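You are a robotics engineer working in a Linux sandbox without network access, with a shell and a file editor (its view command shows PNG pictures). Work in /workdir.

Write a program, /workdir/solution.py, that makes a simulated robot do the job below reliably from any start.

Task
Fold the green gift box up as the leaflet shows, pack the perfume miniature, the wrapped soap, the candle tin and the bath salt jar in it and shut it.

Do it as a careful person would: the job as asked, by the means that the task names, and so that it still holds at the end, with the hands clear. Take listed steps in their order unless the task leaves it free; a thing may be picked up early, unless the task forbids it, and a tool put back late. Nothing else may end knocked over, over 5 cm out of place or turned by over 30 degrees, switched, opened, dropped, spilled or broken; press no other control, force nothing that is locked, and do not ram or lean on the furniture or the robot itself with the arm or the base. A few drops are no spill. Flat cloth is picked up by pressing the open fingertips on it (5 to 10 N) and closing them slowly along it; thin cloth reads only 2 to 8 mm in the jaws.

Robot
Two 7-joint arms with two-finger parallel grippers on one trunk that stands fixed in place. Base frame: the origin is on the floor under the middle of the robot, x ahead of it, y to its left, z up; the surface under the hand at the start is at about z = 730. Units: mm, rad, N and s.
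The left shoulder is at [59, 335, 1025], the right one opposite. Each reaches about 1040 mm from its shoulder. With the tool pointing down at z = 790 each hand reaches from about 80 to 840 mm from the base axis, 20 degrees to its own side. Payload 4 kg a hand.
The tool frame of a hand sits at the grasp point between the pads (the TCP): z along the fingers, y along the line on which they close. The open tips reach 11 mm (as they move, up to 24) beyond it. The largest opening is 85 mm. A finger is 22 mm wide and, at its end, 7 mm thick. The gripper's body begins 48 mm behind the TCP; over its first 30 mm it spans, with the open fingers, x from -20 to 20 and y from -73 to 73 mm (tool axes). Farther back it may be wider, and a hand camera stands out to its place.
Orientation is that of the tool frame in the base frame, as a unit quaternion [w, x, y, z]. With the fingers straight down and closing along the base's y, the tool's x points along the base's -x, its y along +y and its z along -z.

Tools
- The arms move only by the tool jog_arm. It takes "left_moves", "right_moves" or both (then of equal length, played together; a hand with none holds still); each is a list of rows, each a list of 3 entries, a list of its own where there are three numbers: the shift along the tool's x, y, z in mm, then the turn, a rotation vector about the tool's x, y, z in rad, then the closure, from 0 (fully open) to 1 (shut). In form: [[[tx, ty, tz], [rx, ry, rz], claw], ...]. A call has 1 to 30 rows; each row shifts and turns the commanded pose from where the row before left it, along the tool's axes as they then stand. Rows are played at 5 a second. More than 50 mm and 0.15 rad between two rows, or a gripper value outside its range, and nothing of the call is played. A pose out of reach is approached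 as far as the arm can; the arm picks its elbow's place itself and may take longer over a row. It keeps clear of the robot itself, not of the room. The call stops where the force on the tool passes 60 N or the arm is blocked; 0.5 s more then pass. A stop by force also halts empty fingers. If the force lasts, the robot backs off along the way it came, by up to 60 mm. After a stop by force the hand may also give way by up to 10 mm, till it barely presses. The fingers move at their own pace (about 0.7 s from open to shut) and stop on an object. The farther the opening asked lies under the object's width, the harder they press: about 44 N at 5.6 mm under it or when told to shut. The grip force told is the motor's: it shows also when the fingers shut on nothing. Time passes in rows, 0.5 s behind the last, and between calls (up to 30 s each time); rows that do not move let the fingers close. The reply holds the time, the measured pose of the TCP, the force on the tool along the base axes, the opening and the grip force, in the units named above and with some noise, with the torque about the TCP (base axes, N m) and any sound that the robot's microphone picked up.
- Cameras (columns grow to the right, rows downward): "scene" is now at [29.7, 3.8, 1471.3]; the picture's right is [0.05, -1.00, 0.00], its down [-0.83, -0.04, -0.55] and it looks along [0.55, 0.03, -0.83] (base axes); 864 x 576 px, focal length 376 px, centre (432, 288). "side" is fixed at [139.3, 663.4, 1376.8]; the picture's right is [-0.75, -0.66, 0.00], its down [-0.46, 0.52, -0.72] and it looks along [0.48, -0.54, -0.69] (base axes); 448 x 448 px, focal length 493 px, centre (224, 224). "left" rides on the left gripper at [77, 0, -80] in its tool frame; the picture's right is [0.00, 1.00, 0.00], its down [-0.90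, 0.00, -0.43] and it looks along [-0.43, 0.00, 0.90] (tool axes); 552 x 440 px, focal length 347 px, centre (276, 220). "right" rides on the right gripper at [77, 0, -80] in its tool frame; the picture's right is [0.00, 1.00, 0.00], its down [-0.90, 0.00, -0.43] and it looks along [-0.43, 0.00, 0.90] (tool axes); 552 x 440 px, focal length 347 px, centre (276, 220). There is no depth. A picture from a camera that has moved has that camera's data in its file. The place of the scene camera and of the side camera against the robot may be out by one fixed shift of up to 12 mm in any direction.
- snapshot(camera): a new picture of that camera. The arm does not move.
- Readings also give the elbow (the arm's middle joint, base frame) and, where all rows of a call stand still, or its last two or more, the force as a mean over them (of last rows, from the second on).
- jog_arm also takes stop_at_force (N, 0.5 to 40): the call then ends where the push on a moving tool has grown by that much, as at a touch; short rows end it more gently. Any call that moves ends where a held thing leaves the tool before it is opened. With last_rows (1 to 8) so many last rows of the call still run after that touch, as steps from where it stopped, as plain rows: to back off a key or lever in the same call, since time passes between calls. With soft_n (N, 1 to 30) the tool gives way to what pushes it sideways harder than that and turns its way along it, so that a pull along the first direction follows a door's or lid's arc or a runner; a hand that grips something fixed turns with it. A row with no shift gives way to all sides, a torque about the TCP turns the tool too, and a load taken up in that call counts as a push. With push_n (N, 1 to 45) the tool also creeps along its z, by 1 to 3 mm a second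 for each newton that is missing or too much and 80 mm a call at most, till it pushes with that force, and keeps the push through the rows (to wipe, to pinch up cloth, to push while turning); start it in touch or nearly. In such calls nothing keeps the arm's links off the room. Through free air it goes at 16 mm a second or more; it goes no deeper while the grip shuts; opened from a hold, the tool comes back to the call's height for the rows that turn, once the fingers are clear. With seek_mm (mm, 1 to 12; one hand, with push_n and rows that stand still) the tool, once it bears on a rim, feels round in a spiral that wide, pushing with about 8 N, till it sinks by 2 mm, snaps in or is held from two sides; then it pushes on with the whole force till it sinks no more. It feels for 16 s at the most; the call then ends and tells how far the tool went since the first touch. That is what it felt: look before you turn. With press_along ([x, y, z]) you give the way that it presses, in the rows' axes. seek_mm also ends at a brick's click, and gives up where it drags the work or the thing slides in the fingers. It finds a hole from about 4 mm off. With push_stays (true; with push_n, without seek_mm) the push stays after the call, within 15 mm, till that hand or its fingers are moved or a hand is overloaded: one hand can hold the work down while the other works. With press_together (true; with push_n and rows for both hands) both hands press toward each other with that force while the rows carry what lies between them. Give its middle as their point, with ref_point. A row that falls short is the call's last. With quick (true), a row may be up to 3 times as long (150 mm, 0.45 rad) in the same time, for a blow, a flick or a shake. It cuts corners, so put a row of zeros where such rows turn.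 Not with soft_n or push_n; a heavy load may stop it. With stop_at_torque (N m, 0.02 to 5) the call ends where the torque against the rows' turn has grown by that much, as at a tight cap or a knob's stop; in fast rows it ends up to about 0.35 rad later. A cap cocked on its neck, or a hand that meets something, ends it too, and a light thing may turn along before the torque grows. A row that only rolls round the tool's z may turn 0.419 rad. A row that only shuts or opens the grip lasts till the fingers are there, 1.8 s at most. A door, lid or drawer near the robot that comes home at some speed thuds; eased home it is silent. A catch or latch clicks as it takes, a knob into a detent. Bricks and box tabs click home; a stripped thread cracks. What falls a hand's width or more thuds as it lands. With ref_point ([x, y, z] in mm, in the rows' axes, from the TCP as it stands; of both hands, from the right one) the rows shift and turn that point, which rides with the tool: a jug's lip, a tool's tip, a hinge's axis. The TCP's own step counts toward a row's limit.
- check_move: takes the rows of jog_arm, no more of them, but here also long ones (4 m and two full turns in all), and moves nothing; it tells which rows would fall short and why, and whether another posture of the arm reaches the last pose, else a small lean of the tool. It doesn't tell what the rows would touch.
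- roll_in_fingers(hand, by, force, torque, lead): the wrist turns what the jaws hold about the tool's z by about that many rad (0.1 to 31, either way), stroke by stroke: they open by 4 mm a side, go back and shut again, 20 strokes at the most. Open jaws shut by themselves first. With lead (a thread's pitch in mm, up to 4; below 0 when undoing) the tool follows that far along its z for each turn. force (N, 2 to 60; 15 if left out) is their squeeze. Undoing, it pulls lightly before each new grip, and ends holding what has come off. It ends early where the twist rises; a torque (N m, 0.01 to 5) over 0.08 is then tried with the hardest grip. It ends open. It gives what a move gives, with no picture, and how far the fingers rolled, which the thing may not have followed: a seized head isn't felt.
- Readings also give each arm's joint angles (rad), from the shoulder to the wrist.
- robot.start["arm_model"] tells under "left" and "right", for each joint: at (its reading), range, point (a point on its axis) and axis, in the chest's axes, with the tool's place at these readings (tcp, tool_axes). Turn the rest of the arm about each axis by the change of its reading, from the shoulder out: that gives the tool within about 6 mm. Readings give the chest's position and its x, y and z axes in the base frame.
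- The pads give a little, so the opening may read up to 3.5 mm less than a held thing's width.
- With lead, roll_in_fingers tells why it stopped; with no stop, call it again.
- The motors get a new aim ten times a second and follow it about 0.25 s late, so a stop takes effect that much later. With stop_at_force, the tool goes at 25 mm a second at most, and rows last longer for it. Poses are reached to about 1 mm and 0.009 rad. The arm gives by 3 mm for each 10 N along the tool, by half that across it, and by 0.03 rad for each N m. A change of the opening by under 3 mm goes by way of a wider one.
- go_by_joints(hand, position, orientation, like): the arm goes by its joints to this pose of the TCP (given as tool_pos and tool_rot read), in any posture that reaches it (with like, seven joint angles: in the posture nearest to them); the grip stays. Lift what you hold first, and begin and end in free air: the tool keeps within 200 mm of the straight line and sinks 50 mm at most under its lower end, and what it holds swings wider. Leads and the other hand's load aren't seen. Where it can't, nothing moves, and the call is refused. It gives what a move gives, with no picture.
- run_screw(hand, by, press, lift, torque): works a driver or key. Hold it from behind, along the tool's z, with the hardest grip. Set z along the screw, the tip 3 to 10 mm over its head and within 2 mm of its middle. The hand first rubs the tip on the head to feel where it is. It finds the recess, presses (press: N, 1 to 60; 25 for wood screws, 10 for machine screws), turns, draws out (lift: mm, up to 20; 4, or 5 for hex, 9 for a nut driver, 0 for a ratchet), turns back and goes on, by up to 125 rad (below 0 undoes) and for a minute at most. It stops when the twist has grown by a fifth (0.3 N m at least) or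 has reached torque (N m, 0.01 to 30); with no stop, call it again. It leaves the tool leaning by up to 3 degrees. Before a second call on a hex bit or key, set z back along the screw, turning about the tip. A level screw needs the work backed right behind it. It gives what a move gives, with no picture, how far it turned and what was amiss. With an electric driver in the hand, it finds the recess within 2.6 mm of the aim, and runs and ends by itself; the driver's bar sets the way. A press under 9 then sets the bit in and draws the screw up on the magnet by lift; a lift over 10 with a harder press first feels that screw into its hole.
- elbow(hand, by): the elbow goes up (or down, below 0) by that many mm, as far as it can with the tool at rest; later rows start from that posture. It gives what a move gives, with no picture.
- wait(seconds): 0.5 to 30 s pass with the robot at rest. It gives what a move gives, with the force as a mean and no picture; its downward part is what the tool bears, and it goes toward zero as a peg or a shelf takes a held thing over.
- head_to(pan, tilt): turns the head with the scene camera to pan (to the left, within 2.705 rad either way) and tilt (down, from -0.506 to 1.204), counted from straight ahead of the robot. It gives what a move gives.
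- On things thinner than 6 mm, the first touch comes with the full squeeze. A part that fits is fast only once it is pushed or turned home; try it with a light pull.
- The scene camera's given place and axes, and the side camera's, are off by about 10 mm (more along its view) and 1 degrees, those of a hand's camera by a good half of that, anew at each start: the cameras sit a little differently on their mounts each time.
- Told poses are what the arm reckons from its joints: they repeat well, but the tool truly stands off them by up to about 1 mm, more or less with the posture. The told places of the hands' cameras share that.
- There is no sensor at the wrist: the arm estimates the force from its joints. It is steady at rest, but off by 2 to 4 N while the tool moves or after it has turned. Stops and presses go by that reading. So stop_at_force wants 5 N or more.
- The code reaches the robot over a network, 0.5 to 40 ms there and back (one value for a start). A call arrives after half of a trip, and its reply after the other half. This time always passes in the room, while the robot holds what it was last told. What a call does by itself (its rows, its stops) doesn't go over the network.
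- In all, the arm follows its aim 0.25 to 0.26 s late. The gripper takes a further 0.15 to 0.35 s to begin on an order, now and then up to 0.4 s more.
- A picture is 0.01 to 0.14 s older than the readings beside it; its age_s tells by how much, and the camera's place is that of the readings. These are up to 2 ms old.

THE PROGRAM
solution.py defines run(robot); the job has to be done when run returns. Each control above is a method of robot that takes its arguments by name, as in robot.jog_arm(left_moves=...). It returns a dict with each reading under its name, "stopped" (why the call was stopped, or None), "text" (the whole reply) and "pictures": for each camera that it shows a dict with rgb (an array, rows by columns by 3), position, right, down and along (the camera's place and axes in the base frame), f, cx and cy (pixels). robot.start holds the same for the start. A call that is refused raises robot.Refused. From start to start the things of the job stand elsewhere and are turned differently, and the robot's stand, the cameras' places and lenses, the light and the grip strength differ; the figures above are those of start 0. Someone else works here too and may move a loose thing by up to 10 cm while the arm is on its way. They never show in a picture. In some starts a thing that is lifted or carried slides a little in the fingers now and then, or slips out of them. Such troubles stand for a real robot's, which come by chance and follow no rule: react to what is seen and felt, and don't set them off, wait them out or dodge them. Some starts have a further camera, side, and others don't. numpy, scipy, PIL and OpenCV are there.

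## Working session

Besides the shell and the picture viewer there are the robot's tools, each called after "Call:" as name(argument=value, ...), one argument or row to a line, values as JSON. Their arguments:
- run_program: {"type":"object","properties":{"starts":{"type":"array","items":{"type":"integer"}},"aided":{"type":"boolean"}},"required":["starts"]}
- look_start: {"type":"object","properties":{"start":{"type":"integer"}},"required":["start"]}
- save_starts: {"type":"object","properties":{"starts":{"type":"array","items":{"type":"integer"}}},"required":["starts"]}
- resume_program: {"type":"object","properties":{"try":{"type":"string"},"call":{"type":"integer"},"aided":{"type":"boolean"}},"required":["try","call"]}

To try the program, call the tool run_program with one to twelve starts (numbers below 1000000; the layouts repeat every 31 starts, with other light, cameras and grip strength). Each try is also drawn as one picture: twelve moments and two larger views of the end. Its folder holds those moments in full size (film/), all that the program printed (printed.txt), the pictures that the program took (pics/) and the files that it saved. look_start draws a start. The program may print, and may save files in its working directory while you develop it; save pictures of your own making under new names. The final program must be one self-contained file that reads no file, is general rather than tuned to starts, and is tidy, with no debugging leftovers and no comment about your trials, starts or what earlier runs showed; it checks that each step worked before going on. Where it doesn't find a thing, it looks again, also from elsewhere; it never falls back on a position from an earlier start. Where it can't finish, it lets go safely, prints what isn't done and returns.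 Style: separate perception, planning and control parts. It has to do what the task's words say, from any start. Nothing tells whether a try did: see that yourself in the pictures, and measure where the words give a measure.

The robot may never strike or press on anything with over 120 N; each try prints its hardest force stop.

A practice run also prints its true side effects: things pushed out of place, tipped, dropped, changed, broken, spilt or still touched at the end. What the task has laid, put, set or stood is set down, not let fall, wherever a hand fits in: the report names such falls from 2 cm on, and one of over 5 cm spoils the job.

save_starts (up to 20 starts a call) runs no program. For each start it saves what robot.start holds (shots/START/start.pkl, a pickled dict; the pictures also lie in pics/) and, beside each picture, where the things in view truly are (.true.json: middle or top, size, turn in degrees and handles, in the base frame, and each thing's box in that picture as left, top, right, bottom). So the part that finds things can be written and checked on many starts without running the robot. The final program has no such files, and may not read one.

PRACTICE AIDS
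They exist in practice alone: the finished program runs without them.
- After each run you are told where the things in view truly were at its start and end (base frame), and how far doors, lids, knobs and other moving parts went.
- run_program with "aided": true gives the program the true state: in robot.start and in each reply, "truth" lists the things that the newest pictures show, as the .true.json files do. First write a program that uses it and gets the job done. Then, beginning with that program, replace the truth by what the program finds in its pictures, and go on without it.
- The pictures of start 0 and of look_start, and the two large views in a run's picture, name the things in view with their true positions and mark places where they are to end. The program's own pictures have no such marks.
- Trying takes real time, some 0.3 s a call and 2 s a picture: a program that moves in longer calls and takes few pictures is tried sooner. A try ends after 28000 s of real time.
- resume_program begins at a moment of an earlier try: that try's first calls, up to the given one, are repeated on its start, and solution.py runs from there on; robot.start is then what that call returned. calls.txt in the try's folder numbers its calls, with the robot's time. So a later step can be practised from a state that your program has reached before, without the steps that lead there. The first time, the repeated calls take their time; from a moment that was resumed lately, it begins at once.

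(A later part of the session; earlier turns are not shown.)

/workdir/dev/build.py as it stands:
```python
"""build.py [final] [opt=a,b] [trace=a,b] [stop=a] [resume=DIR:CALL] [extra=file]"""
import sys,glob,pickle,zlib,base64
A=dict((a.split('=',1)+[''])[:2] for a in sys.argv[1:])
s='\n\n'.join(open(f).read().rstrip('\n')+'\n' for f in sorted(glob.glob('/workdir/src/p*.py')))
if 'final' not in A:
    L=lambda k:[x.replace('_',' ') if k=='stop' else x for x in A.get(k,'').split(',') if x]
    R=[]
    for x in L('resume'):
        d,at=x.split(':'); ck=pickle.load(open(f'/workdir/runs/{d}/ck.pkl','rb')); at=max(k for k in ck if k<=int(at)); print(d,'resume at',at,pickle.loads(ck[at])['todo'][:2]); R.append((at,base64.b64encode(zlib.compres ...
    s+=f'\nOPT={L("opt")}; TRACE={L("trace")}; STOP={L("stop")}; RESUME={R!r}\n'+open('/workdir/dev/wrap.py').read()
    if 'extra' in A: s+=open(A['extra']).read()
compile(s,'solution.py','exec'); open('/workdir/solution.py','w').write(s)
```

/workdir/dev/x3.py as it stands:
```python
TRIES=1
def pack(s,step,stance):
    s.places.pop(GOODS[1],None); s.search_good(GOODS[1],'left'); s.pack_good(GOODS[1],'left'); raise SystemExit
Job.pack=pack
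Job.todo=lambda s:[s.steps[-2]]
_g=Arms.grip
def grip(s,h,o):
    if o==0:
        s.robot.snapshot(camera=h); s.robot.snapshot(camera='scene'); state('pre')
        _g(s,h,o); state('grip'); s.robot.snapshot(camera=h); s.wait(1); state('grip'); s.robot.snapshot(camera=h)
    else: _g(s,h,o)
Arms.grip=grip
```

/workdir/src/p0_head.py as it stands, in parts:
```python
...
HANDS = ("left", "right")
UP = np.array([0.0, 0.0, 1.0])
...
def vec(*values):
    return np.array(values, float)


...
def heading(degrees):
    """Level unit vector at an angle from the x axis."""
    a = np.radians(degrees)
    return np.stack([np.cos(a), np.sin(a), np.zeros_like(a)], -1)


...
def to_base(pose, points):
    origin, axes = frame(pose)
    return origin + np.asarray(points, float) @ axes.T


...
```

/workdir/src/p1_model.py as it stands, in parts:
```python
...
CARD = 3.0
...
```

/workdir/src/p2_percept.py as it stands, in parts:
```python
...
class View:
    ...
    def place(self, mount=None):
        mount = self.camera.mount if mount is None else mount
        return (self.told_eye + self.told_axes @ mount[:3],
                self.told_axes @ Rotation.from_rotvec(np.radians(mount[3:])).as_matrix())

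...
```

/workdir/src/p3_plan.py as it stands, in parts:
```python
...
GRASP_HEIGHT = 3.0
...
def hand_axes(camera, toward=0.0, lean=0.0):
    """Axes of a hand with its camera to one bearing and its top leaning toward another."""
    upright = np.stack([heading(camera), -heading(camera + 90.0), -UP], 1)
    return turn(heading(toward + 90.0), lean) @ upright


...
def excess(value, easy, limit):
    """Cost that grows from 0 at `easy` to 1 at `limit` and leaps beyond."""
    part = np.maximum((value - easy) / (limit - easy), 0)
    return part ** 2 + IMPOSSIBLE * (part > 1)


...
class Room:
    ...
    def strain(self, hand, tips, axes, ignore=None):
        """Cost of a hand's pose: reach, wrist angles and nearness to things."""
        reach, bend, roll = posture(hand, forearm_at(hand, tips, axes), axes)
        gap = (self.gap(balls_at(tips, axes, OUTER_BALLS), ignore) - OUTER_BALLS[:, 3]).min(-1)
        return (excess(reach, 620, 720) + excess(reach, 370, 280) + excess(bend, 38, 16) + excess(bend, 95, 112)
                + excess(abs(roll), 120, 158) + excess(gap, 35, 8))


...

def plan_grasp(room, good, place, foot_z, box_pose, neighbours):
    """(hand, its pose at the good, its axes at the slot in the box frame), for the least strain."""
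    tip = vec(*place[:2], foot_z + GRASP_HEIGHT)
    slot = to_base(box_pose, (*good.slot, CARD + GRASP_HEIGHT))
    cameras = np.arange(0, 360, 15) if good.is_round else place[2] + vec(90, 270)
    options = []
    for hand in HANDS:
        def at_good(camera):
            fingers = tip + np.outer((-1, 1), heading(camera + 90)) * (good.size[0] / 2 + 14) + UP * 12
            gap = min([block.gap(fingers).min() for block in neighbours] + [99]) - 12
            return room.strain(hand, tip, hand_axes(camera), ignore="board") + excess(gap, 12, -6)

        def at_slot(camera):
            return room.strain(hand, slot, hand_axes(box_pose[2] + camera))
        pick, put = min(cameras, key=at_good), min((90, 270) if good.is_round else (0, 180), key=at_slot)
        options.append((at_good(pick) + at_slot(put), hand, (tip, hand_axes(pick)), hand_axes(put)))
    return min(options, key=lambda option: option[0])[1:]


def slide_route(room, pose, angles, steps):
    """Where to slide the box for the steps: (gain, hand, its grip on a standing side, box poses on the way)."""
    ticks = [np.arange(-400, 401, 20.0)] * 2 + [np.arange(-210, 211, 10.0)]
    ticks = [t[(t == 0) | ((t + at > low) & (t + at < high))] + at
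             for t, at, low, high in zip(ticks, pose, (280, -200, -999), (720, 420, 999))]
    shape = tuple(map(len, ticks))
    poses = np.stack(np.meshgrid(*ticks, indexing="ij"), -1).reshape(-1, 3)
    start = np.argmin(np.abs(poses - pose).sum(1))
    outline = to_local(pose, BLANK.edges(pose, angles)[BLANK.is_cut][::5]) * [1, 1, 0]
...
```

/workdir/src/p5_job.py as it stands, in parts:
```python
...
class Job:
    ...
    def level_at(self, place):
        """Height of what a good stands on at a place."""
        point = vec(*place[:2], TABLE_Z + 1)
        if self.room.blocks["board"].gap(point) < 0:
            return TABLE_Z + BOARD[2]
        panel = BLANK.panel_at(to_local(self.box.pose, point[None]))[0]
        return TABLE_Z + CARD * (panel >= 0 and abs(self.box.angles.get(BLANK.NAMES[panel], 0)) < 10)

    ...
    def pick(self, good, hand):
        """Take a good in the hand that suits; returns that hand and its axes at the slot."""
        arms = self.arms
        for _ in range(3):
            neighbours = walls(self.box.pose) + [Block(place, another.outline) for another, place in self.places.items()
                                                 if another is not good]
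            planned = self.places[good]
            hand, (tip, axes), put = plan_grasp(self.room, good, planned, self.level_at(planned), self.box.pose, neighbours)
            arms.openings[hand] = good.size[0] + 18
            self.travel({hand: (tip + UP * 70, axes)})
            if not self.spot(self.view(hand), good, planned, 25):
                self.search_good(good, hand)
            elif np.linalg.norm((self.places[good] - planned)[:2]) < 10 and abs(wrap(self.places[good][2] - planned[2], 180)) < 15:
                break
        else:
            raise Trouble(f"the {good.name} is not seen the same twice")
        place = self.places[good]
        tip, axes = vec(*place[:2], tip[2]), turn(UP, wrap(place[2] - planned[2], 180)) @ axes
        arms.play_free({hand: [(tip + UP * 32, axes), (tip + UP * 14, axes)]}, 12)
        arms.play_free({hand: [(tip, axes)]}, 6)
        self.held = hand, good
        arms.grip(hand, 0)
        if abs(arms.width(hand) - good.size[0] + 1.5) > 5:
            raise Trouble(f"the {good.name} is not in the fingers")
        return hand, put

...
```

```bash
cd /workdir && python3 - <<'E'
import re
p='src/p3_plan.py'; s=open(p).read()
old=s[s.index('def plan_grasp'):s.index('def slide_route')]
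new='''def plan_grasp(room, good, place, foot_z, box_pose, neighbours):
    """(hand, its pose at the good, its opening, its axes at the slot in the box frame), for the least strain."""
    tip = vec(*place[:2], foot_z + GRASP_HEIGHT)
    slot = to_base(box_pose, (*good.slot, CARD + GRASP_HEIGHT))
    cameras = np.arange(0, 360, 15) if good.is_round else place[2] + vec(90, 270)

    def gap(camera):
        fingers = tip + np.outer((-1, 1), heading(camera + 90)) * (good.size[0] / 2 + 14) + UP * 12
        return min(block.gap(fingers).min() for block in neighbours) - 12

    options = []
    for hand in HANDS:
        def at_good(camera):
            return room.strain(hand, tip, hand_axes(camera), ignore="board") + excess(gap(camera), 12, -6)

        def at_slot(camera):
            return room.strain(hand, slot, hand_axes(box_pose[2] + camera))
        pick, put = min(cameras, key=at_good), min((90, 270) if good.is_round else (0, 180), key=at_slot)
        opening = good.size[0] + np.interp(gap(pick), [-6, 0], [9, 18])
        options.append((at_good(pick) + at_slot(put), hand, (tip, hand_axes(pick)), opening, hand_axes(put)))
    return min(options, key=lambda option: option[0])[1:]


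'''
s=s.replace(old,new); open(p,'w').write(s)
p='src/p5_job.py'; s=open(p).read()
s=s.replace('''            hand, (tip, axes), put = plan_grasp(self.room, good, planned, self.level_at(planned), self.box.pose, neighbours)
            arms.openings[hand] = good.size[0] + 18
''','''            hand, (tip, axes), arms.openings[hand], put = plan_grasp(
                self.room, good, planned, self.level_at(planned), self.box.pose, neighbours)
''')
open(p,'w').write(s)
E
python3 dev/build.py opt=ck resume=064_start0:443 extra=dev/x3.py
```

```text
064_start0 resume at 443 ['goods', 'lid']
```

Call:
resume_program(
  try="064_start0",
  call=443,
  aided=true,
)

```text
start 0: the program ran to its end; ended at 608 s after 26 calls; force stops 0; side effects: none; picture: runs/066_start0/film.png
truly, at the start (base frame, mm): green gift box middle [542.0, 140.0, 731.0], turned 79.0 degrees; perfume miniature middle [445.0, -126.0, 749.0], turned 51.0 degrees; green gift box inside top [540.0, 140.0, 733.0], turned 79.0 degrees; wrapped soap middle [498.0, -61.0, 749.0], turned 55.0 degrees; candle tin middle [522.0, -189.0, 750.0], turned 51.0 degrees; bath salt jar middle [576.0, -124.0, 751.0], turned 51.0 degrees; goods board middle [509.0, -124.0, 734.0], turned 51.0 degrees; green gift box back wall middle [448.0, 158.0, 731.0], turned to -0.0 degrees (shut 90.0, open 0.0); green gift box right side middle [564.0, 254.0, 731.0], turned to 0.0 degrees (shut 90.0, open 0.0); green gift box right back ear middle [470.0, 271.0, 731.0], turned to 0.0 degrees (shut 90.0, open 0.0); green gift box front wall middle [636.0, 122.0, 731.0], turned to -0.0 degrees (shut 90.0, open 0.0); green gift box left side middle [520.0, 26.0, 731.0], turned to 0.0 degrees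 (shut 90.0, open 0.0); green gift box wall top middle [658.0, 118.0, 731.0], turned to -0.0 degrees (shut 90.0, open 0.0); green gift box left back ear middle [427.0, 45.0, 731.0], turned to 0.0 degrees (shut 90.0, open 0.0); green gift box right front ear middle [659.0, 235.0, 731.0], turned to 0.0 degrees (shut 90.0, open 0.0); green gift box lid middle [359.0, 175.0, 731.0], turned to 0.0 degrees (shut 90.0, open 0.0)
truly, at the end (base frame, mm): green gift box middle [525.0, 179.0, 731.0], turned 58.0 degrees; perfume miniature middle [474.0, 154.0, 744.0], turned 147.0 degrees; green gift box inside top [524.0, 180.0, 733.0], turned 58.0 degrees; wrapped soap middle [524.0, 230.0, 744.0], turned -33.0 degrees; candle tin middle [517.0, 125.0, 745.0], turned -166.0 degrees; bath salt jar middle [576.0, 201.0, 746.0], turned 13.0 degrees; green gift box right back ear middle [505.0, 281.0, 750.0], turned to 94.3 degrees (shut 90.0, open 0.0); green gift box right side middle [577.0, 261.0, 751.0], turned to 90.7 degrees (shut 90.0, open 0.0); green gift box wall top middle [588.0, 140.0, 770.0], turned to 86.8 degrees (shut 90.0, open 0.0); green gift box back wall middle [445.0, 231.0, 731.0], turned to 0.0 degrees (shut 90.0, open 0.0); green gift box inner wall middle [584.0, 142.0, 751.0], turned to 92.1 degrees (shut 90.0, open 0.0); green gift box right front ear middle [626.0, 202.0, 750.0], turned to 89.5 degrees (shut 90.0, open 0.0); green gift box front wall middle [590.0, 138.0, 751.0], turned to 89.2 degrees (shut 90.0, open 0.0); green gift box left back ear middle [425.0, 155.0, 750.0], turned to 93.9 degrees (shut 90.0, open 0.0); green gift box left side middle [474.0, 98.0, 751.0], turned to 90.6 degrees (shut 90.0, open 0.0); green gift box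 right lid wing middle [414.0, 357.0, 746.0], turned to 95.4 degrees (shut 90.0, open 0.0)
truly, parts that move: green gift box back wall turns from 90 (shut) to 0 (open) degrees: -0 at the start, -0 to -0 on the way, 0 at the end; green gift box right side turns from 90 (shut) to 0 (open) degrees: 0 at the start, 0 to 90.7 on the way, 90.7 at the end; green gift box right back ear turns from 90 (shut) to 0 (open) degrees: 0 at the start, 0 to 94.3 on the way, 94.3 at the end; green gift box front wall turns from 90 (shut) to 0 (open) degrees: -0 at the start, -0 to 89.2 on the way, 89.2 at the end; green gift box left side turns from 90 (shut) to 0 (open) degrees: 0 at the start, 0 to 90.6 on the way, 90.6 at the end; green gift box wall top turns from 90 (shut) to 0 (open) degrees: -0 at the start, -0 to 86.8 on the way, 86.8 at the end; green gift box left back ear turns from 90 (shut) to 0 (open) degrees: 0 at the start, 0 to 93.9 on the way, 93.9 at the end; green gift box right front ear turns from 90 (shut) to 0 (open) degrees: 0 at the start, 0 to 89.5 on the way, 89.5 at the end
```

```bash
cd /workdir && cat runs/066_start0/log.txt; python3 dev/build.py opt=ck
```

```text
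@444
 #448 t582 wrapped soap
  pre        t590 Ls91 Rs91 Lbe94 Rbe94 FW89 WT87 IW92 Lw96 Rw95 |l 40.7,28.2,6.0 F0,0,0 w51.3
  grip       t592 Ls91 Rs91 Lbe94 Rbe94 FW89 WT87 IW92 Lw96 Rw95 |l 40.7,28.1,6.4 F-0,-0,-1 w42.2
  grip       t594 Ls91 Rs91 Lbe94 Rbe94 FW89 WT87 IW92 Lw96 Rw95 |l 40.7,28.1,6.4 F-0,-0,-1 w42.2
END #469 t608 real 48 cpu 7 Ls91 Rs91 Rfe90 Lbe94 Rbe94 FW89 WT87 IW92 Lw96 Rw95 todo ['goods']
```

Call:
run_program(
  starts=[5,0,8,16,21,24,26,10],
  aided=true,
)

```text
start 5: the program ran to its end; ended at 681 s after 479 calls; force stops 0; side effects: none; picture: runs/067_start5/film.png
truly, at the start (base frame, mm): green gift box middle [359.0, 200.0, 731.0], turned -92.0 degrees; perfume miniature middle [498.0, -85.0, 749.0], turned -6.0 degrees; green gift box inside top [361.0, 200.0, 733.0], turned -92.0 degrees; wrapped soap middle [581.0, -94.0, 749.0], turned -2.0 degrees; candle tin middle [487.0, -185.0, 750.0], turned -6.0 degrees; bath salt jar middle [571.0, -194.0, 751.0], turned -6.0 degrees; goods board middle [535.0, -138.0, 734.0], turned -6.0 degrees; green gift box back wall middle [455.0, 197.0, 731.0], turned to -0.0 degrees (shut 90.0, open 0.0); green gift box right back ear middle [450.0, 82.0, 731.0], turned to 0.0 degrees (shut 90.0, open 0.0); green gift box right side middle [355.0, 84.0, 731.0], turned to 0.0 degrees (shut 90.0, open 0.0); green gift box right lid wing middle [544.0, 88.0, 731.0], turned to 0.0 degrees (shut 90.0, open 0.0); green gift box lid middle [545.0, 194.0, 731.0], turned to 0.0 degrees (shut 90.0, open 0.0); green gift box left back ear middle [458.0, 312.0, 731.0], turned to 0.0 degrees (shut 90.0, open 0.0); green gift box front wall middle [263.0, 203.0, 731.0],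 turned to -0.0 degrees (shut 90.0, open 0.0); green gift box right front ear middle [259.0, 88.0, 731.0], turned to 0.0 degrees (shut 90.0, open 0.0); green gift box left side middle [363.0, 316.0, 731.0], turned to 0.0 degrees (shut 90.0, open 0.0)
truly, at the end (base frame, mm): green gift box middle [490.0, 213.0, 731.0], turned 6.0 degrees; perfume miniature middle [454.0, 238.0, 744.0], turned -87.0 degrees; green gift box inside top [490.0, 215.0, 733.0], turned 6.0 degrees; wrapped soap middle [524.0, 247.0, 744.0], turned 89.0 degrees; candle tin middle [449.0, 182.0, 745.0], turned 90.0 degrees; bath salt jar middle [538.0, 189.0, 746.0], turned 89.0 degrees; green gift box left back ear middle [408.0, 278.0, 750.0], turned to 89.3 degrees (shut 90.0, open 0.0); green gift box back wall middle [482.0, 290.0, 751.0], turned to 86.9 degrees (shut 90.0, open 0.0); green gift box left lid wing middle [399.0, 209.0, 752.0], turned to 95.0 degrees (shut 90.0, open 0.0); green gift box left side middle [394.0, 203.0, 751.0], turned to 90.6 degrees (shut 90.0, open 0.0); green gift box lid middle [489.0, 220.0, 766.0], turned to 95.8 degrees (shut 90.0, open 0.0); green gift box right back ear middle [557.0, 294.0, 750.0], turned to 89.3 degrees (shut 90.0, open 0.0); green gift box left front ear middle [426.0, 133.0, 750.0], turned to 89.5 degrees (shut 90.0, open 0.0); green gift box wall top middle [498.0, 140.0, 770.0], turned to 87.9 degrees (shut 90.0, open 0.0); green gift box right lid wing middle [580.0, 228.0, 752.0], turned to 95.4 degrees (shut 90.0, open 0.0); green gift box lid flap middle [497.0, 148.0, 748.0], turned to 83.5 degrees (shut 90.0, open 0.0)
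truly, parts that move: green gift box back wall turns from 90 (shut) to 0 (open) degrees: -0 at the start, -0.3 to 86.9 on the way, 86.9 at the end; green gift box right back ear turns from 90 (shut) to 0 (open) degrees: 0 at the start, -75.7 to 158.5 on the way, 89.3 at the end; green gift box right side turns from 90 (shut) to 0 (open) degrees: 0 at the start, 0 to 159.7 on the way, 90.5 at the end; green gift box right lid wing turns from 90 (shut) to 0 (open) degrees: 0 at the start, 0 to 172 on the way, 95.4 at the end; green gift box lid turns from 90 (shut) to 0 (open) degrees: 0 at the start, -0.3 to 99.8 on the way, 95.8 at the end; green gift box left back ear turns from 90 (shut) to 0 (open) degrees: 0 at the start, -73.2 to 162.7 on the way, 89.3 at the end; green gift box front wall turns from 90 (shut) to 0 (open) degrees: -0 at the start, -0 to 90.8 on the way, 89.2 at the end; green gift box right front ear turns from 90 (shut) to 0 (open) degrees: 0 at the start, -75.8 to 152.4 on the way, 89.5 at the end

start 0: the program ran to its end; ended at 533 s after 374 calls; force stops 0; side effects: none; picture: runs/067_start0/film.png
truly, at the start (base frame, mm): green gift box middle [542.0, 140.0, 731.0], turned 79.0 degrees; perfume miniature middle [445.0, -126.0, 749.0], turned 51.0 degrees; green gift box inside top [540.0, 140.0, 733.0], turned 79.0 degrees; wrapped soap middle [498.0, -61.0, 749.0], turned 55.0 degrees; candle tin middle [522.0, -189.0, 750.0], turned 51.0 degrees; bath salt jar middle [576.0, -124.0, 751.0], turned 51.0 degrees; goods board middle [509.0, -124.0, 734.0], turned 51.0 degrees; green gift box back wall middle [448.0, 158.0, 731.0], turned to -0.0 degrees (shut 90.0, open 0.0); green gift box right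 side middle [564.0, 254.0, 731.0], turned to 0.0 degrees (shut 90.0, open 0.0); green gift box right back ear middle [470.0, 271.0, 731.0], turned to 0.0 degrees (shut 90.0, open 0.0); green gift box front wall middle [636.0, 122.0, 731.0], turned to -0.0 degrees (shut 90.0, open 0.0); green gift box left side middle [520.0, 26.0, 731.0], turned to 0.0 degrees (shut 90.0, open 0.0); green gift box wall top middle [658.0, 118.0, 731.0], turned to -0.0 degrees (shut 90.0, open 0.0); green gift box left back ear middle [427.0, 45.0, 731.0], turned to 0.0 degrees (shut 90.0, open 0.0); green gift box right front ear middle [659.0, 235.0, 731.0], turned to 0.0 degrees (shut 90.0, open 0.0); green gift box lid middle [359.0, 175.0, 731.0], turned to 0.0 degrees (shut 90.0, open 0.0)
truly, at the end (base frame, mm): green gift box middle [523.0, 182.0, 731.0], turned 60.0 degrees; perfume miniature middle [445.0, -126.0, 749.0], turned 51.0 degrees; green gift box inside top [522.0, 182.0, 733.0], turned 60.0 degrees; wrapped soap middle [498.0, -61.0, 749.0], turned 55.0 degrees; candle tin middle [522.0, -189.0, 750.0], turned 51.0 degrees; bath salt jar middle [576.0, -124.0, 751.0], turned 51.0 degrees; green gift box right lid wing middle [412.0, 367.0, 732.0], turned to 0.0 degrees (shut 90.0, open 0.0); green gift box lid flap middle [287.0, 316.0, 732.0], turned to -0.0 degrees (shut 90.0, open 0.0); green gift box lid middle [361.0, 274.0, 732.0], turned to -0.1 degrees (shut 90.0, open 0.0); green gift box right back ear middle [498.0, 282.0, 750.0], turned to 93.3 degrees (shut 90.0, open 0.0); green gift box back wall middle [440.0, 229.0, 732.0], turned to 0.1 degrees (shut 90.0, open 0.0); green gift box left lid wing middle [307.0, 182.0, 732.0], turned to 0.0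 degrees (shut 90.0, open 0.0); green gift box left back ear middle [425.0, 152.0, 750.0], turned to 94.9 degrees (shut 90.0, open 0.0); green gift box right side middle [571.0, 265.0, 751.0], turned to 90.4 degrees (shut 90.0, open 0.0); green gift box left side middle [476.0, 98.0, 751.0], turned to 90.1 degrees (shut 90.0, open 0.0); goods board middle [509.0, -124.0, 734.0], turned 51.0 degrees
truly, parts that move: green gift box back wall turns from 90 (shut) to 0 (open) degrees: -0 at the start, -0 to 0.3 on the way, 0.1 at the end; green gift box right side turns from 90 (shut) to 0 (open) degrees: 0 at the start, 0 to 160.2 on the way, 90.4 at the end; green gift box right back ear turns from 90 (shut) to 0 (open) degrees: 0 at the start, -77.3 to 162.3 on the way, 93.3 at the end; green gift box front wall turns from 90 (shut) to 0 (open) degrees: -0 at the start, -0 to 90.8 on the way, 48.2 at the end; green gift box left side turns from 90 (shut) to 0 (open) degrees: 0 at the start, 0 to 160.1 on the way, 90.1 at the end; green gift box wall top turns from 90 (shut) to 0 (open) degrees: -0 at the start, -0 to 98.6 on the way, 56 at the end; green gift box left back ear turns from 90 (shut) to 0 (open) degrees: 0 at the start, -77 to 165.7 on the way, 94.9 at the end; green gift box right front ear turns from 90 (shut) to 0 (open) degrees: 0 at the start, -77.3 to 157.4 on the way, 86.8 at the end
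Giving up, since the front wall stands at 49 degrees. Not done: front wall, tabs, left wing, right wing, flap, goods, lid

start 8: the program ran to its end; ended at 634 s after 448 calls; force stops 0; side effects: none; picture: runs/067_start8/film.png
truly, at the start (base frame, mm): green gift box middle [600.0, 75.0, 731.0], turned -109.0 degrees; perfume miniature middle [489.0, -130.0, 749.0], turned -46.0 degrees; green gift box inside top [602.0, 74.0, 733.0], turned -109.0 degrees; wrapped soap middle [548.0, -190.0, 749.0], turned -42.0 degrees; candle tin middle [418.0, -200.0, 750.0], turned -46.0 degrees; bath salt jar middle [476.0, -260.0, 751.0], turned -46.0 degrees; goods board middle [484.0, -194.0, 734.0], turned -46.0 degrees; green gift box inner wall middle [468.0, 120.0, 731.0], turned to 0.0 degrees (shut 90.0, open 0.0); green gift box wall top middle [488.0, 113.0, 731.0], turned to 0.0 degrees (shut 90.0, open 0.0); green gift box front wall middle [510.0, 106.0, 731.0], turned to -0.0 degrees (shut 90.0, open 0.0); green gift box right front ear middle [471.0, -3.0, 731.0], turned to 0.0 degrees (shut 90.0, open 0.0); green gift box right side middle [563.0, -34.0, 731.0], turned to 0.0 degrees (shut 90.0, open 0.0); green gift box left front ear middle [546.0, 215.0, 731.0], turned to 0.0 degrees (shut 90.0, open 0.0); green gift box left side middle [638.0, 184.0, 731.0], turned to 0.0 degrees (shut 90.0, open 0.0); green gift box right back ear middle [653.0, -65.0, 731.0], turned to 0.0 degrees (shut 90.0, open 0.0); green gift box back wall middle [691.0, 44.0, 731.0], turned to -0.0 degrees (shut 90.0, open 0.0)
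truly, at the end (base frame, mm): green gift box middle [643.0, 12.0, 731.0], turned 11.0 degrees; perfume miniature middle [606.0, 32.0, 744.0], turned -78.0 degrees; green gift box inside top [642.0, 14.0, 733.0], turned 11.0 degrees; wrapped soap middle [675.0, 48.0, 744.0], turned -79.0 degrees; candle tin middle [606.0, -29.0, 745.0], turned 58.0 degrees; bath salt jar middle [693.0, -6.0, 746.0], turned 54.0 degrees; goods board middle [484.0, -194.0, 734.0], turned -46.0 degrees
truly, parts that move: green gift box inner wall turns from 90 (shut) to 0 (open) degrees: 0 at the start, 0 to 108.7 on the way, 90.1 at the end; green gift box wall top turns from 90 (shut) to 0 (open) degrees: 0 at the start, 0 to 98.8 on the way, 90.5 at the end; green gift box front wall turns from 90 (shut) to 0 (open) degrees: -0 at the start, -0 to 90.8 on the way, 89.3 at the end; green gift box right front ear turns from 90 (shut) to 0 (open) degrees: 0 at the start, -77.7 to 152.5 on the way, 89.5 at the end; green gift box right side turns from 90 (shut) to 0 (open) degrees: 0 at the start, 0 to 160.3 on the way, 91.7 at the end; green gift box left front ear turns from 90 (shut) to 0 (open) degrees: 0 at the start, -78.1 to 161.7 on the way, 89.5 at the end; green gift box left side turns from 90 (shut) to 0 (open) degrees: 0 at the start, 0 to 160.4 on the way, 90.3 at the end; green gift box right back ear turns from 90 (shut) to 0 (open) degrees: 0 at the start, -77.7 to 163.3 on the way, 91.6 at the end

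start 16: the program ran to its end; ended at 253 s after 172 calls; force stops 1, the hardest at 60 N; side effects: none; picture: runs/067_start16/film.png
truly, at the start (base frame, mm): green gift box middle [611.0, 226.0, 731.0], turned -41.0 degrees; perfume miniature middle [492.0, -106.0, 749.0], turned -39.0 degrees; green gift box inside top [612.0, 227.0, 733.0], turned -41.0 degrees; wrapped soap middle [558.0, -159.0, 749.0], turned -35.0 degrees; candle tin middle [429.0, -184.0, 750.0], turned -39.0 degrees; bath salt jar middle [495.0, -237.0, 751.0], turned -39.0 degrees; goods board middle [495.0, -170.0, 734.0], turned -39.0 degrees; green gift box left front ear middle [460.0, 229.0, 731.0], turned to 0.0 degrees (shut 90.0, open 0.0); green gift box left side middle [523.0, 302.0, 731.0], turned to 0.0 degrees (shut 90.0, open 0.0); green gift box front wall middle [548.0, 154.0, 731.0], turned to -0.0 degrees (shut 90.0, open 0.0); green gift box wall top middle [533.0, 137.0, 731.0], turned to -0.0 degrees (shut 90.0, open 0.0); green gift box inner wall middle [519.0, 120.0, 731.0], turned to 0.0 degrees (shut 90.0, open 0.0); green gift box left back ear middle [586.0, 373.0, 731.0], turned to 0.0 degrees (shut 90.0, open 0.0); green gift box back wall middle [674.0, 298.0, 731.0], turned to -0.0 degrees (shut 90.0, open 0.0); green gift box right front ear middle [634.0, 77.0, 731.0], turned to 0.0 degrees (shut 90.0, open 0.0); green gift box right side middle [698.0, 150.0, 731.0], turned to 0.0 degrees (shut 90.0, open 0.0)
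truly, at the end (base frame, mm): green gift box middle [615.0, 223.0, 731.0], turned -40.0 degrees; perfume miniature middle [492.0, -106.0, 749.0], turned -39.0 degrees; green gift box inside top [616.0, 224.0, 733.0], turned -40.0 degrees; wrapped soap middle [558.0, -159.0, 749.0], turned -35.0 degrees; candle tin middle [429.0, -184.0, 750.0], turned -39.0 degrees; bath salt jar middle [495.0, -237.0, 751.0], turned -39.0 degrees; green gift box left side middle [527.0, 298.0, 732.0], turned to 0.5 degrees (shut 90.0, open 0.0); green gift box left front ear middle [465.0, 224.0, 732.0], turned to 0.3 degrees (shut 90.0, open 0.0); green gift box left back ear middle [589.0, 370.0, 732.0], turned to 0.1 degrees (shut 90.0, open 0.0); goods board middle [495.0, -170.0, 734.0], turned -39.0 degrees; green gift box left lid wing middle [656.0, 436.0, 732.0], turned to -0.0 degrees (shut 90.0, open 0.0); green gift box front wall middle [553.0, 150.0, 732.0], turned to 0.2 degrees (shut 90.0, open 0.0); green gift box wall top middle [539.0, 133.0, 732.0], turned to -0.0 degrees (shut 90.0, open 0.0); green gift box inner wall middle [525.0, 116.0, 732.0], turned to -0.0 degrees (shut 90.0, open 0.0); green gift box back wall middle [677.0, 296.0, 732.0], turned to 0.3 degrees (shut 90.0, open 0.0)
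truly, parts that move: green gift box left front ear turns from 90 (shut) to 0 (open) degrees: 0 at the start, 0 to 0.3 on the way, 0.3 at the end; green gift box left side turns from 90 (shut) to 0 (open) degrees: 0 at the start, 0 to 0.8 on the way, 0.5 at the end; green gift box front wall turns from 90 (shut) to 0 (open) degrees: -0 at the start, -0 to 0.2 on the way, 0.2 at the end; green gift box wall top turns from 90 (shut) to 0 (open) degrees: -0 at the start, -0 to -0 on the way, -0 at the end; green gift box inner wall turns from 90 (shut) to 0 (open) degrees: 0 at the start, 0 to 0 on the way, -0 at the end; green gift box left back ear turns from 90 (shut) to 0 (open) degrees: 0 at the start, 0 to 0.1 on the way, 0.1 at the end; green gift box back wall turns from 90 (shut) to 0 (open) degrees: -0 at the start, -0 to 0.4 on the way, 0.3 at the end; green gift box right front ear turns from 90 (shut) to 0 (open) degrees: 0 at the start, 0 to 0.4 on the way, 0.4 at the end
Giving up, since the left side stands at -1 degrees. Not done: left side, right side, left back ear, left front ear, right back ear, right front ear, front wall, tabs, left wing, right wing, flap, goods, lid

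start 21: the program ran to its end; ended at 630 s after 447 calls; force stops 1, the hardest at 60 N; side effects: none; picture: runs/067_start21/film.png
truly, at the start (base frame, mm): green gift box middle [603.0, -65.0, 731.0], turned -56.0 degrees; perfume miniature middle [396.0, -268.0, 749.0], turned -34.0 degrees; green gift box inside top [604.0, -64.0, 733.0], turned -56.0 degrees; wrapped soap middle [466.0, -315.0, 749.0], turned -30.0 degrees; candle tin middle [340.0, -351.0, 750.0], turned -34.0 degrees; bath salt jar middle [410.0, -398.0, 751.0], turned -34.0 degrees; green gift box left front ear middle [458.0, -24.0, 731.0], turned to 0.0 degrees (shut 90.0, open 0.0); green gift box left side middle [538.0, 31.0, 731.0], turned to 0.0 degrees (shut 90.0, open 0.0); green gift box inner wall middle [487.0, -143.0, 731.0], turned to 0.0 degrees (shut 90.0, open 0.0); green gift box wall top middle [505.0, -131.0, 731.0], turned to -0.0 degrees (shut 90.0, open 0.0); green gift box front wall middle [523.0, -119.0, 731.0], turned to -0.0 degrees (shut 90.0, open 0.0); goods board middle [404.0, -331.0, 734.0], turned -34.0 degrees; green gift box left back ear middle [617.0, 84.0, 731.0], turned to 0.0 degrees (shut 90.0, open 0.0); green gift box right front ear middle [587.0, -215.0, 731.0], turned to 0.0 degrees (shut 90.0, open 0.0); green gift box back wall middle [682.0, -11.0, 731.0], turned to -0.0 degrees (shut 90.0, open 0.0); green gift box right side middle [667.0, -161.0, 731.0], turned to 0.0 degrees (shut 90.0, open 0.0)
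truly, at the end (base frame, mm): green gift box middle [544.0, 21.0, 731.0], turned -168.0 degrees; perfume miniature middle [581.0, 0.0, 744.0], turned 102.0 degrees; green gift box inside top [544.0, 20.0, 733.0], turned -168.0 degrees; wrapped soap middle [510.0, -14.0, 744.0], turned -78.0 degrees; candle tin middle [340.0, -351.0, 750.0], turned -34.0 degrees; bath salt jar middle [410.0, -398.0, 751.0], turned -34.0 degrees; goods board middle [404.0, -331.0, 734.0], turned -34.0 degrees; green gift box right lid wing middle [495.0, -182.0, 746.0], turned to 95.5 degrees (shut 90.0, open 0.0); green gift box lid flap middle [600.0, -239.0, 744.0], turned to 53.7 degrees (shut 90.0, open 0.0); green gift box right front ear middle [458.0, 78.0, 750.0], turned to 89.5 degrees (shut 90.0, open 0.0); green gift box wall top middle [529.0, 93.0, 770.0], turned to 88.4 degrees (shut 90.0, open 0.0); green gift box lid middle [583.0, -161.0, 732.0], turned to 0.0 degrees (shut 90.0, open 0.0); green gift box front wall middle [528.0, 97.0, 751.0], turned to 89.2 degrees (shut 90.0, open 0.0); green gift box inner wall middle [530.0, 90.0, 751.0], turned to 90.5 degrees (shut 90.0, open 0.0); green gift box right back ear middle [486.0, -64.0, 750.0], turned to 95.7 degrees (shut 90.0, open 0.0)
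truly, parts that move: green gift box left front ear turns from 90 (shut) to 0 (open) degrees: 0 at the start, -75.7 to 153.9 on the way, 89.5 at the end; green gift box left side turns from 90 (shut) to 0 (open) degrees: 0 at the start, 0 to 159.7 on the way, 89.8 at the end; green gift box inner wall turns from 90 (shut) to 0 (open) degrees: 0 at the start, 0 to 105.7 on the way, 90.5 at the end; green gift box wall top turns from 90 (shut) to 0 (open) degrees: -0 at the start, -0 to 98.4 on the way, 88.4 at the end; green gift box front wall turns from 90 (shut) to 0 (open) degrees: -0 at the start, -0 to 90.8 on the way, 89.2 at the end; green gift box left back ear turns from 90 (shut) to 0 (open) degrees: 0 at the start, -75.7 to 165.3 on the way, 93.2 at the end; green gift box right front ear turns from 90 (shut) to 0 (open) degrees: 0 at the start, -78.4 to 155.3 on the way, 89.5 at the end; green gift box back wall turns from 90 (shut) to 0 (open) degrees: -0 at the start, -0.2 to 0.5 on the way, 0 at the end
Giving up, since a pose was out of reach. Not done: goods, lid

start 24: the program ran to its end; ended at 710 s after 484 calls; force stops 0; side effects: none; picture: runs/067_start24/film.png
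truly, at the start (base frame, mm): green gift box middle [626.0, 190.0, 731.0], turned -21.0 degrees; perfume miniature middle [482.0, -63.0, 749.0], turned -36.0 degrees; green gift box inside top [627.0, 191.0, 733.0], turned -21.0 degrees; wrapped soap middle [550.0, -112.0, 749.0], turned -32.0 degrees; candle tin middle [423.0, -145.0, 750.0], turned -36.0 degrees; bath salt jar middle [492.0, -194.0, 751.0], turned -36.0 degrees; green gift box left front ear middle [484.0, 140.0, 731.0], turned to 0.0 degrees (shut 90.0, open 0.0); green gift box front wall middle [592.0, 100.0, 731.0], turned to -0.0 degrees (shut 90.0, open 0.0); green gift box wall top middle [584.0, 79.0, 731.0], turned to -0.0 degrees (shut 90.0, open 0.0); green gift box left side middle [518.0, 231.0, 731.0], turned to 0.0 degrees (shut 90.0, open 0.0); green gift box inner wall middle [576.0, 59.0, 731.0], turned to 0.0 degrees (shut 90.0, open 0.0); green gift box left back ear middle [552.0, 319.0, 731.0], turned to 0.0 degrees (shut 90.0, open 0.0); goods board middle [488.0, -127.0, 734.0], turned -36.0 degrees; green gift box right front ear middle [699.0, 58.0, 731.0], turned to 0.0 degrees (shut 90.0, open 0.0); green gift box back wall middle [660.0, 279.0, 731.0], turned to -0.0 degrees (shut 90.0, open 0.0); green gift box right side middle [734.0, 148.0, 731.0], turned to 0.0 degrees (shut 90.0, open 0.0)
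truly, at the end (base frame, mm): green gift box middle [642.0, 74.0, 731.0], turned 0.0 degrees; perfume miniature middle [592.0, 100.0, 744.0], turned 90.0 degrees; green gift box inside top [642.0, 76.0, 733.0], turned 0.0 degrees; wrapped soap middle [688.0, 77.0, 744.0], turned 93.0 degrees; candle tin middle [599.0, 41.0, 745.0], turned -126.0 degrees; bath salt jar middle [691.0, 33.0, 746.0], turned -123.0 degrees; goods board middle [488.0, -127.0, 734.0], turned -36.0 degrees; green gift box left back ear middle [567.0, 148.0, 750.0], turned to 89.3 degrees (shut 90.0, open 0.0)
truly, parts that move: green gift box left front ear turns from 90 (shut) to 0 (open) degrees: 0 at the start, -77.5 to 155.4 on the way, 89.5 at the end; green gift box front wall turns from 90 (shut) to 0 (open) degrees: -0 at the start, -0 to 90.8 on the way, 89.3 at the end; green gift box wall top turns from 90 (shut) to 0 (open) degrees: -0 at the start, -0 to 98.5 on the way, 89.8 at the end; green gift box left side turns from 90 (shut) to 0 (open) degrees: 0 at the start, 0 to 160.2 on the way, 90 at the end; green gift box inner wall turns from 90 (shut) to 0 (open) degrees: 0 at the start, 0 to 107 on the way, 90.9 at the end; green gift box left back ear turns from 90 (shut) to 0 (open) degrees: 0 at the start, -77.5 to 163.9 on the way, 89.3 at the end; green gift box right front ear turns from 90 (shut) to 0 (open) degrees: 0 at the start, -75.4 to 154 on the way, 89.5 at the end; green gift box back wall turns from 90 (shut) to 0 (open) degrees: -0 at the start, -0.2 to 90.9 on the way, 86.9 at the end

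start 26: the program ran to its end; ended at 634 s after 444 calls; force stops 0; side effects: none; picture: runs/067_start26/film.png
truly, at the start (base frame, mm): green gift box middle [436.0, 199.0, 731.0], turned 41.0 degrees; perfume miniature middle [410.0, -182.0, 749.0], turned 120.0 degrees; green gift box inside top [435.0, 201.0, 733.0], turned 41.0 degrees; wrapped soap middle [368.0, -109.0, 749.0], turned 124.0 degrees; candle tin middle [497.0, -133.0, 750.0], turned 120.0 degrees; bath salt jar middle [455.0, -60.0, 751.0], turned 120.0 degrees; green gift box right side middle [524.0, 275.0, 731.0], turned to 0.0 degrees (shut 90.0, open 0.0); green gift box right front ear middle [587.0, 201.0, 731.0], turned to 0.0 degrees (shut 90.0, open 0.0); green gift box front wall middle [499.0, 127.0, 731.0], turned to -0.0 degrees (shut 90.0, open 0.0); green gift box wall top middle [513.0, 110.0, 731.0], turned to -0.0 degrees (shut 90.0, open 0.0); green gift box right back ear middle [462.0, 347.0, 731.0], turned to 0.0 degrees (shut 90.0, open 0.0); green gift box back wall middle [374.0, 272.0, 731.0], turned to -0.0 degrees (shut 90.0, open 0.0); green gift box inner wall middle [527.0, 93.0, 731.0], turned to 0.0 degrees (shut 90.0, open 0.0); green gift box left side middle [348.0, 124.0, 731.0], turned to 0.0 degrees (shut 90.0, open 0.0); green gift box left front ear middle [412.0, 51.0, 731.0], turned to 0.0 degrees (shut 90.0, open 0.0); green gift box left back ear middle [287.0, 196.0, 731.0], turned to 0.0 degrees (shut 90.0, open 0.0)
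truly, at the end (base frame, mm): green gift box middle [527.0, 211.0, 731.0], turned -158.0 degrees; perfume miniature middle [582.0, 205.0, 744.0], turned -68.0 degrees; green gift box inside top [527.0, 210.0, 733.0], turned -158.0 degrees; wrapped soap middle [498.0, 171.0, 744.0], turned -68.0 degrees; candle tin middle [558.0, 254.0, 745.0], turned 51.0 degrees; bath salt jar middle [471.0, 218.0, 746.0], turned 51.0 degrees; green gift box right front ear middle [432.0, 252.0, 750.0], turned to 89.5 degrees (shut 90.0, open 0.0); green gift box wall top middle [499.0, 279.0, 770.0], turned to 89.4 degrees (shut 90.0, open 0.0); green gift box front wall middle [498.0, 282.0, 751.0], turned to 89.2 degrees (shut 90.0, open 0.0); green gift box inner wall middle [500.0, 276.0, 751.0], turned to 89.9 degrees (shut 90.0, open 0.0); green gift box lid flap middle [502.0, 272.0, 748.0], turned to 83.2 degrees (shut 90.0, open 0.0); green gift box right side middle [438.0, 175.0, 751.0], turned to 91.1 degrees (shut 90.0, open 0.0); green gift box left front ear middle [566.0, 307.0, 750.0], turned to 89.5 degrees (shut 90.0, open 0.0); green gift box right lid wing middle [445.0, 172.0, 752.0], turned to 95.5 degrees (shut 90.0, open 0.0); green gift box lid middle [529.0, 205.0, 766.0], turned to 95.7 degrees (shut 90.0, open 0.0); goods board middle [431.0, -122.0, 734.0], turned 120.0 degrees
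truly, parts that move: green gift box right side turns from 90 (shut) to 0 (open) degrees: 0 at the start, 0 to 160.4 on the way, 91.1 at the end; green gift box right front ear turns from 90 (shut) to 0 (open) degrees: 0 at the start, -78.1 to 156.2 on the way, 89.5 at the end; green gift box front wall turns from 90 (shut) to 0 (open) degrees: -0 at the start, -0 to 90.8 on the way, 89.2 at the end; green gift box wall top turns from 90 (shut) to 0 (open) degrees: -0 at the start, -0 to 98.9 on the way, 89.4 at the end; green gift box right back ear turns from 90 (shut) to 0 (open) degrees: 0 at the start, -78 to 161.8 on the way, 89.6 at the end; green gift box back wall turns from 90 (shut) to 0 (open) degrees: -0 at the start, -0.2 to 90.9 on the way, 86.9 at the end; green gift box inner wall turns from 90 (shut) to 0 (open) degrees: 0 at the start, 0 to 106.8 on the way, 89.9 at the end; green gift box left side turns from 90 (shut) to 0 (open) degrees: 0 at the start, 0 to 160.3 on the way, 91.6 at the end

start 10: the program ran to its end; ended at 355 s after 259 calls; force stops 0; side effects: coffret front is still touched; coffret inner is still touched; picture: runs/067_start10/film.png
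truly, at the start (base frame, mm): green gift box middle [514.0, 169.0, 731.0], turned -16.0 degrees; perfume miniature middle [479.0, -116.0, 749.0], turned 4.0 degrees; green gift box inside top [514.0, 170.0, 733.0], turned -16.0 degrees; wrapped soap middle [563.0, -110.0, 749.0], turned 8.0 degrees; candle tin middle [486.0, -216.0, 750.0], turned 4.0 degrees; bath salt jar middle [570.0, -210.0, 751.0], turned 4.0 degrees; green gift box back wall middle [541.0, 261.0, 731.0], turned to -0.0 degrees (shut 90.0, open 0.0); green gift box left side middle [403.0, 201.0, 731.0], turned to 0.0 degrees (shut 90.0, open 0.0); green gift box front wall middle [487.0, 77.0, 731.0], turned to -0.0 degrees (shut 90.0, open 0.0); green gift box right side middle [625.0, 136.0, 731.0], turned to 0.0 degrees (shut 90.0, open 0.0); green gift box left back ear middle [430.0, 292.0, 731.0], turned to 0.0 degrees (shut 90.0, open 0.0); green gift box wall top middle [481.0, 55.0, 731.0], turned to -0.0 degrees (shut 90.0, open 0.0); green gift box right back ear middle [651.0, 228.0, 731.0], turned to 0.0 degrees (shut 90.0, open 0.0); green gift box left front ear middle [376.0, 108.0, 731.0], turned to 0.0 degrees (shut 90.0, open 0.0); green gift box inner wall middle [475.0, 34.0, 731.0], turned to 0.0 degrees (shut 90.0, open 0.0); green gift box right front ear middle [598.0, 44.0, 731.0], turned to 0.0 degrees (shut 90.0, open 0.0)
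truly, at the end (base frame, mm): green gift box middle [353.0, 481.0, 945.0], turned -25.0 degrees; perfume miniature middle [479.0, -116.0, 749.0], turned 4.0 degrees; green gift box inside top [354.0, 482.0, 946.0], turned -25.0 degrees; wrapped soap middle [563.0, -110.0, 749.0], turned 8.0 degrees; candle tin middle [486.0, -216.0, 750.0], turned 4.0 degrees; bath salt jar middle [570.0, -210.0, 751.0], turned 4.0 degrees; green gift box inner wall middle [338.0, 410.0, 959.0], turned to 119.9 degrees (shut 90.0, open 0.0); green gift box front wall middle [333.0, 406.0, 957.0], turned to 90.7 degrees (shut 90.0, open 0.0); green gift box wall top middle [348.0, 402.0, 971.0], turned to 59.4 degrees (shut 90.0, open 0.0); green gift box left front ear middle [291.0, 429.0, 1012.0], turned to 89.9 degrees (shut 90.0, open 0.0); green gift box right front ear middle [376.0, 388.0, 902.0], turned to 89.9 degrees (shut 90.0, open 0.0); green gift box left side middle [309.0, 501.0, 1030.0], turned to 90.6 degrees (shut 90.0, open 0.0); green gift box right side middle [422.0, 448.0, 884.0], turned to 91.5 degrees (shut 90.0, open 0.0); green gift box left back ear middle [353.0, 562.0, 1014.0], turned to 89.7 degrees (shut 90.0, open 0.0); green gift box right back ear middle [440.0, 519.0, 900.0], turned to 93.8 degrees (shut 90.0, open 0.0); green gift box back wall middle [395.0, 567.0, 946.0], turned to 5.4 degrees (shut 90.0, open 0.0)
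truly, parts that move: green gift box back wall turns from 90 (shut) to 0 (open) degrees: -0 at the start, -2.1 to 18.3 on the way, 5.4 at the end; green gift box left side turns from 90 (shut) to 0 (open) degrees: 0 at the start, 0 to 160.5 on the way, 90.6 at the end; green gift box front wall turns from 90 (shut) to 0 (open) degrees: -0 at the start, -0 to 90.9 on the way, 90.7 at the end; green gift box right side turns from 90 (shut) to 0 (open) degrees: 0 at the start, 0 to 160.5 on the way, 91.5 at the end; green gift box left back ear turns from 90 (shut) to 0 (open) degrees: 0 at the start, -78.4 to 157.3 on the way, 89.7 at the end; green gift box wall top turns from 90 (shut) to 0 (open) degrees: -0 at the start, -0 to 99 on the way, 59.4 at the end; green gift box right back ear turns from 90 (shut) to 0 (open) degrees: 0 at the start, -78.4 to 162.1 on the way, 93.8 at the end; green gift box left front ear turns from 90 (shut) to 0 (open) degrees: 0 at the start, -78.5 to 158.4 on the way, 89.9 at the end
Giving up, since the box cannot be found. Not done: tabs, left wing, right wing, flap, goods, lid
```

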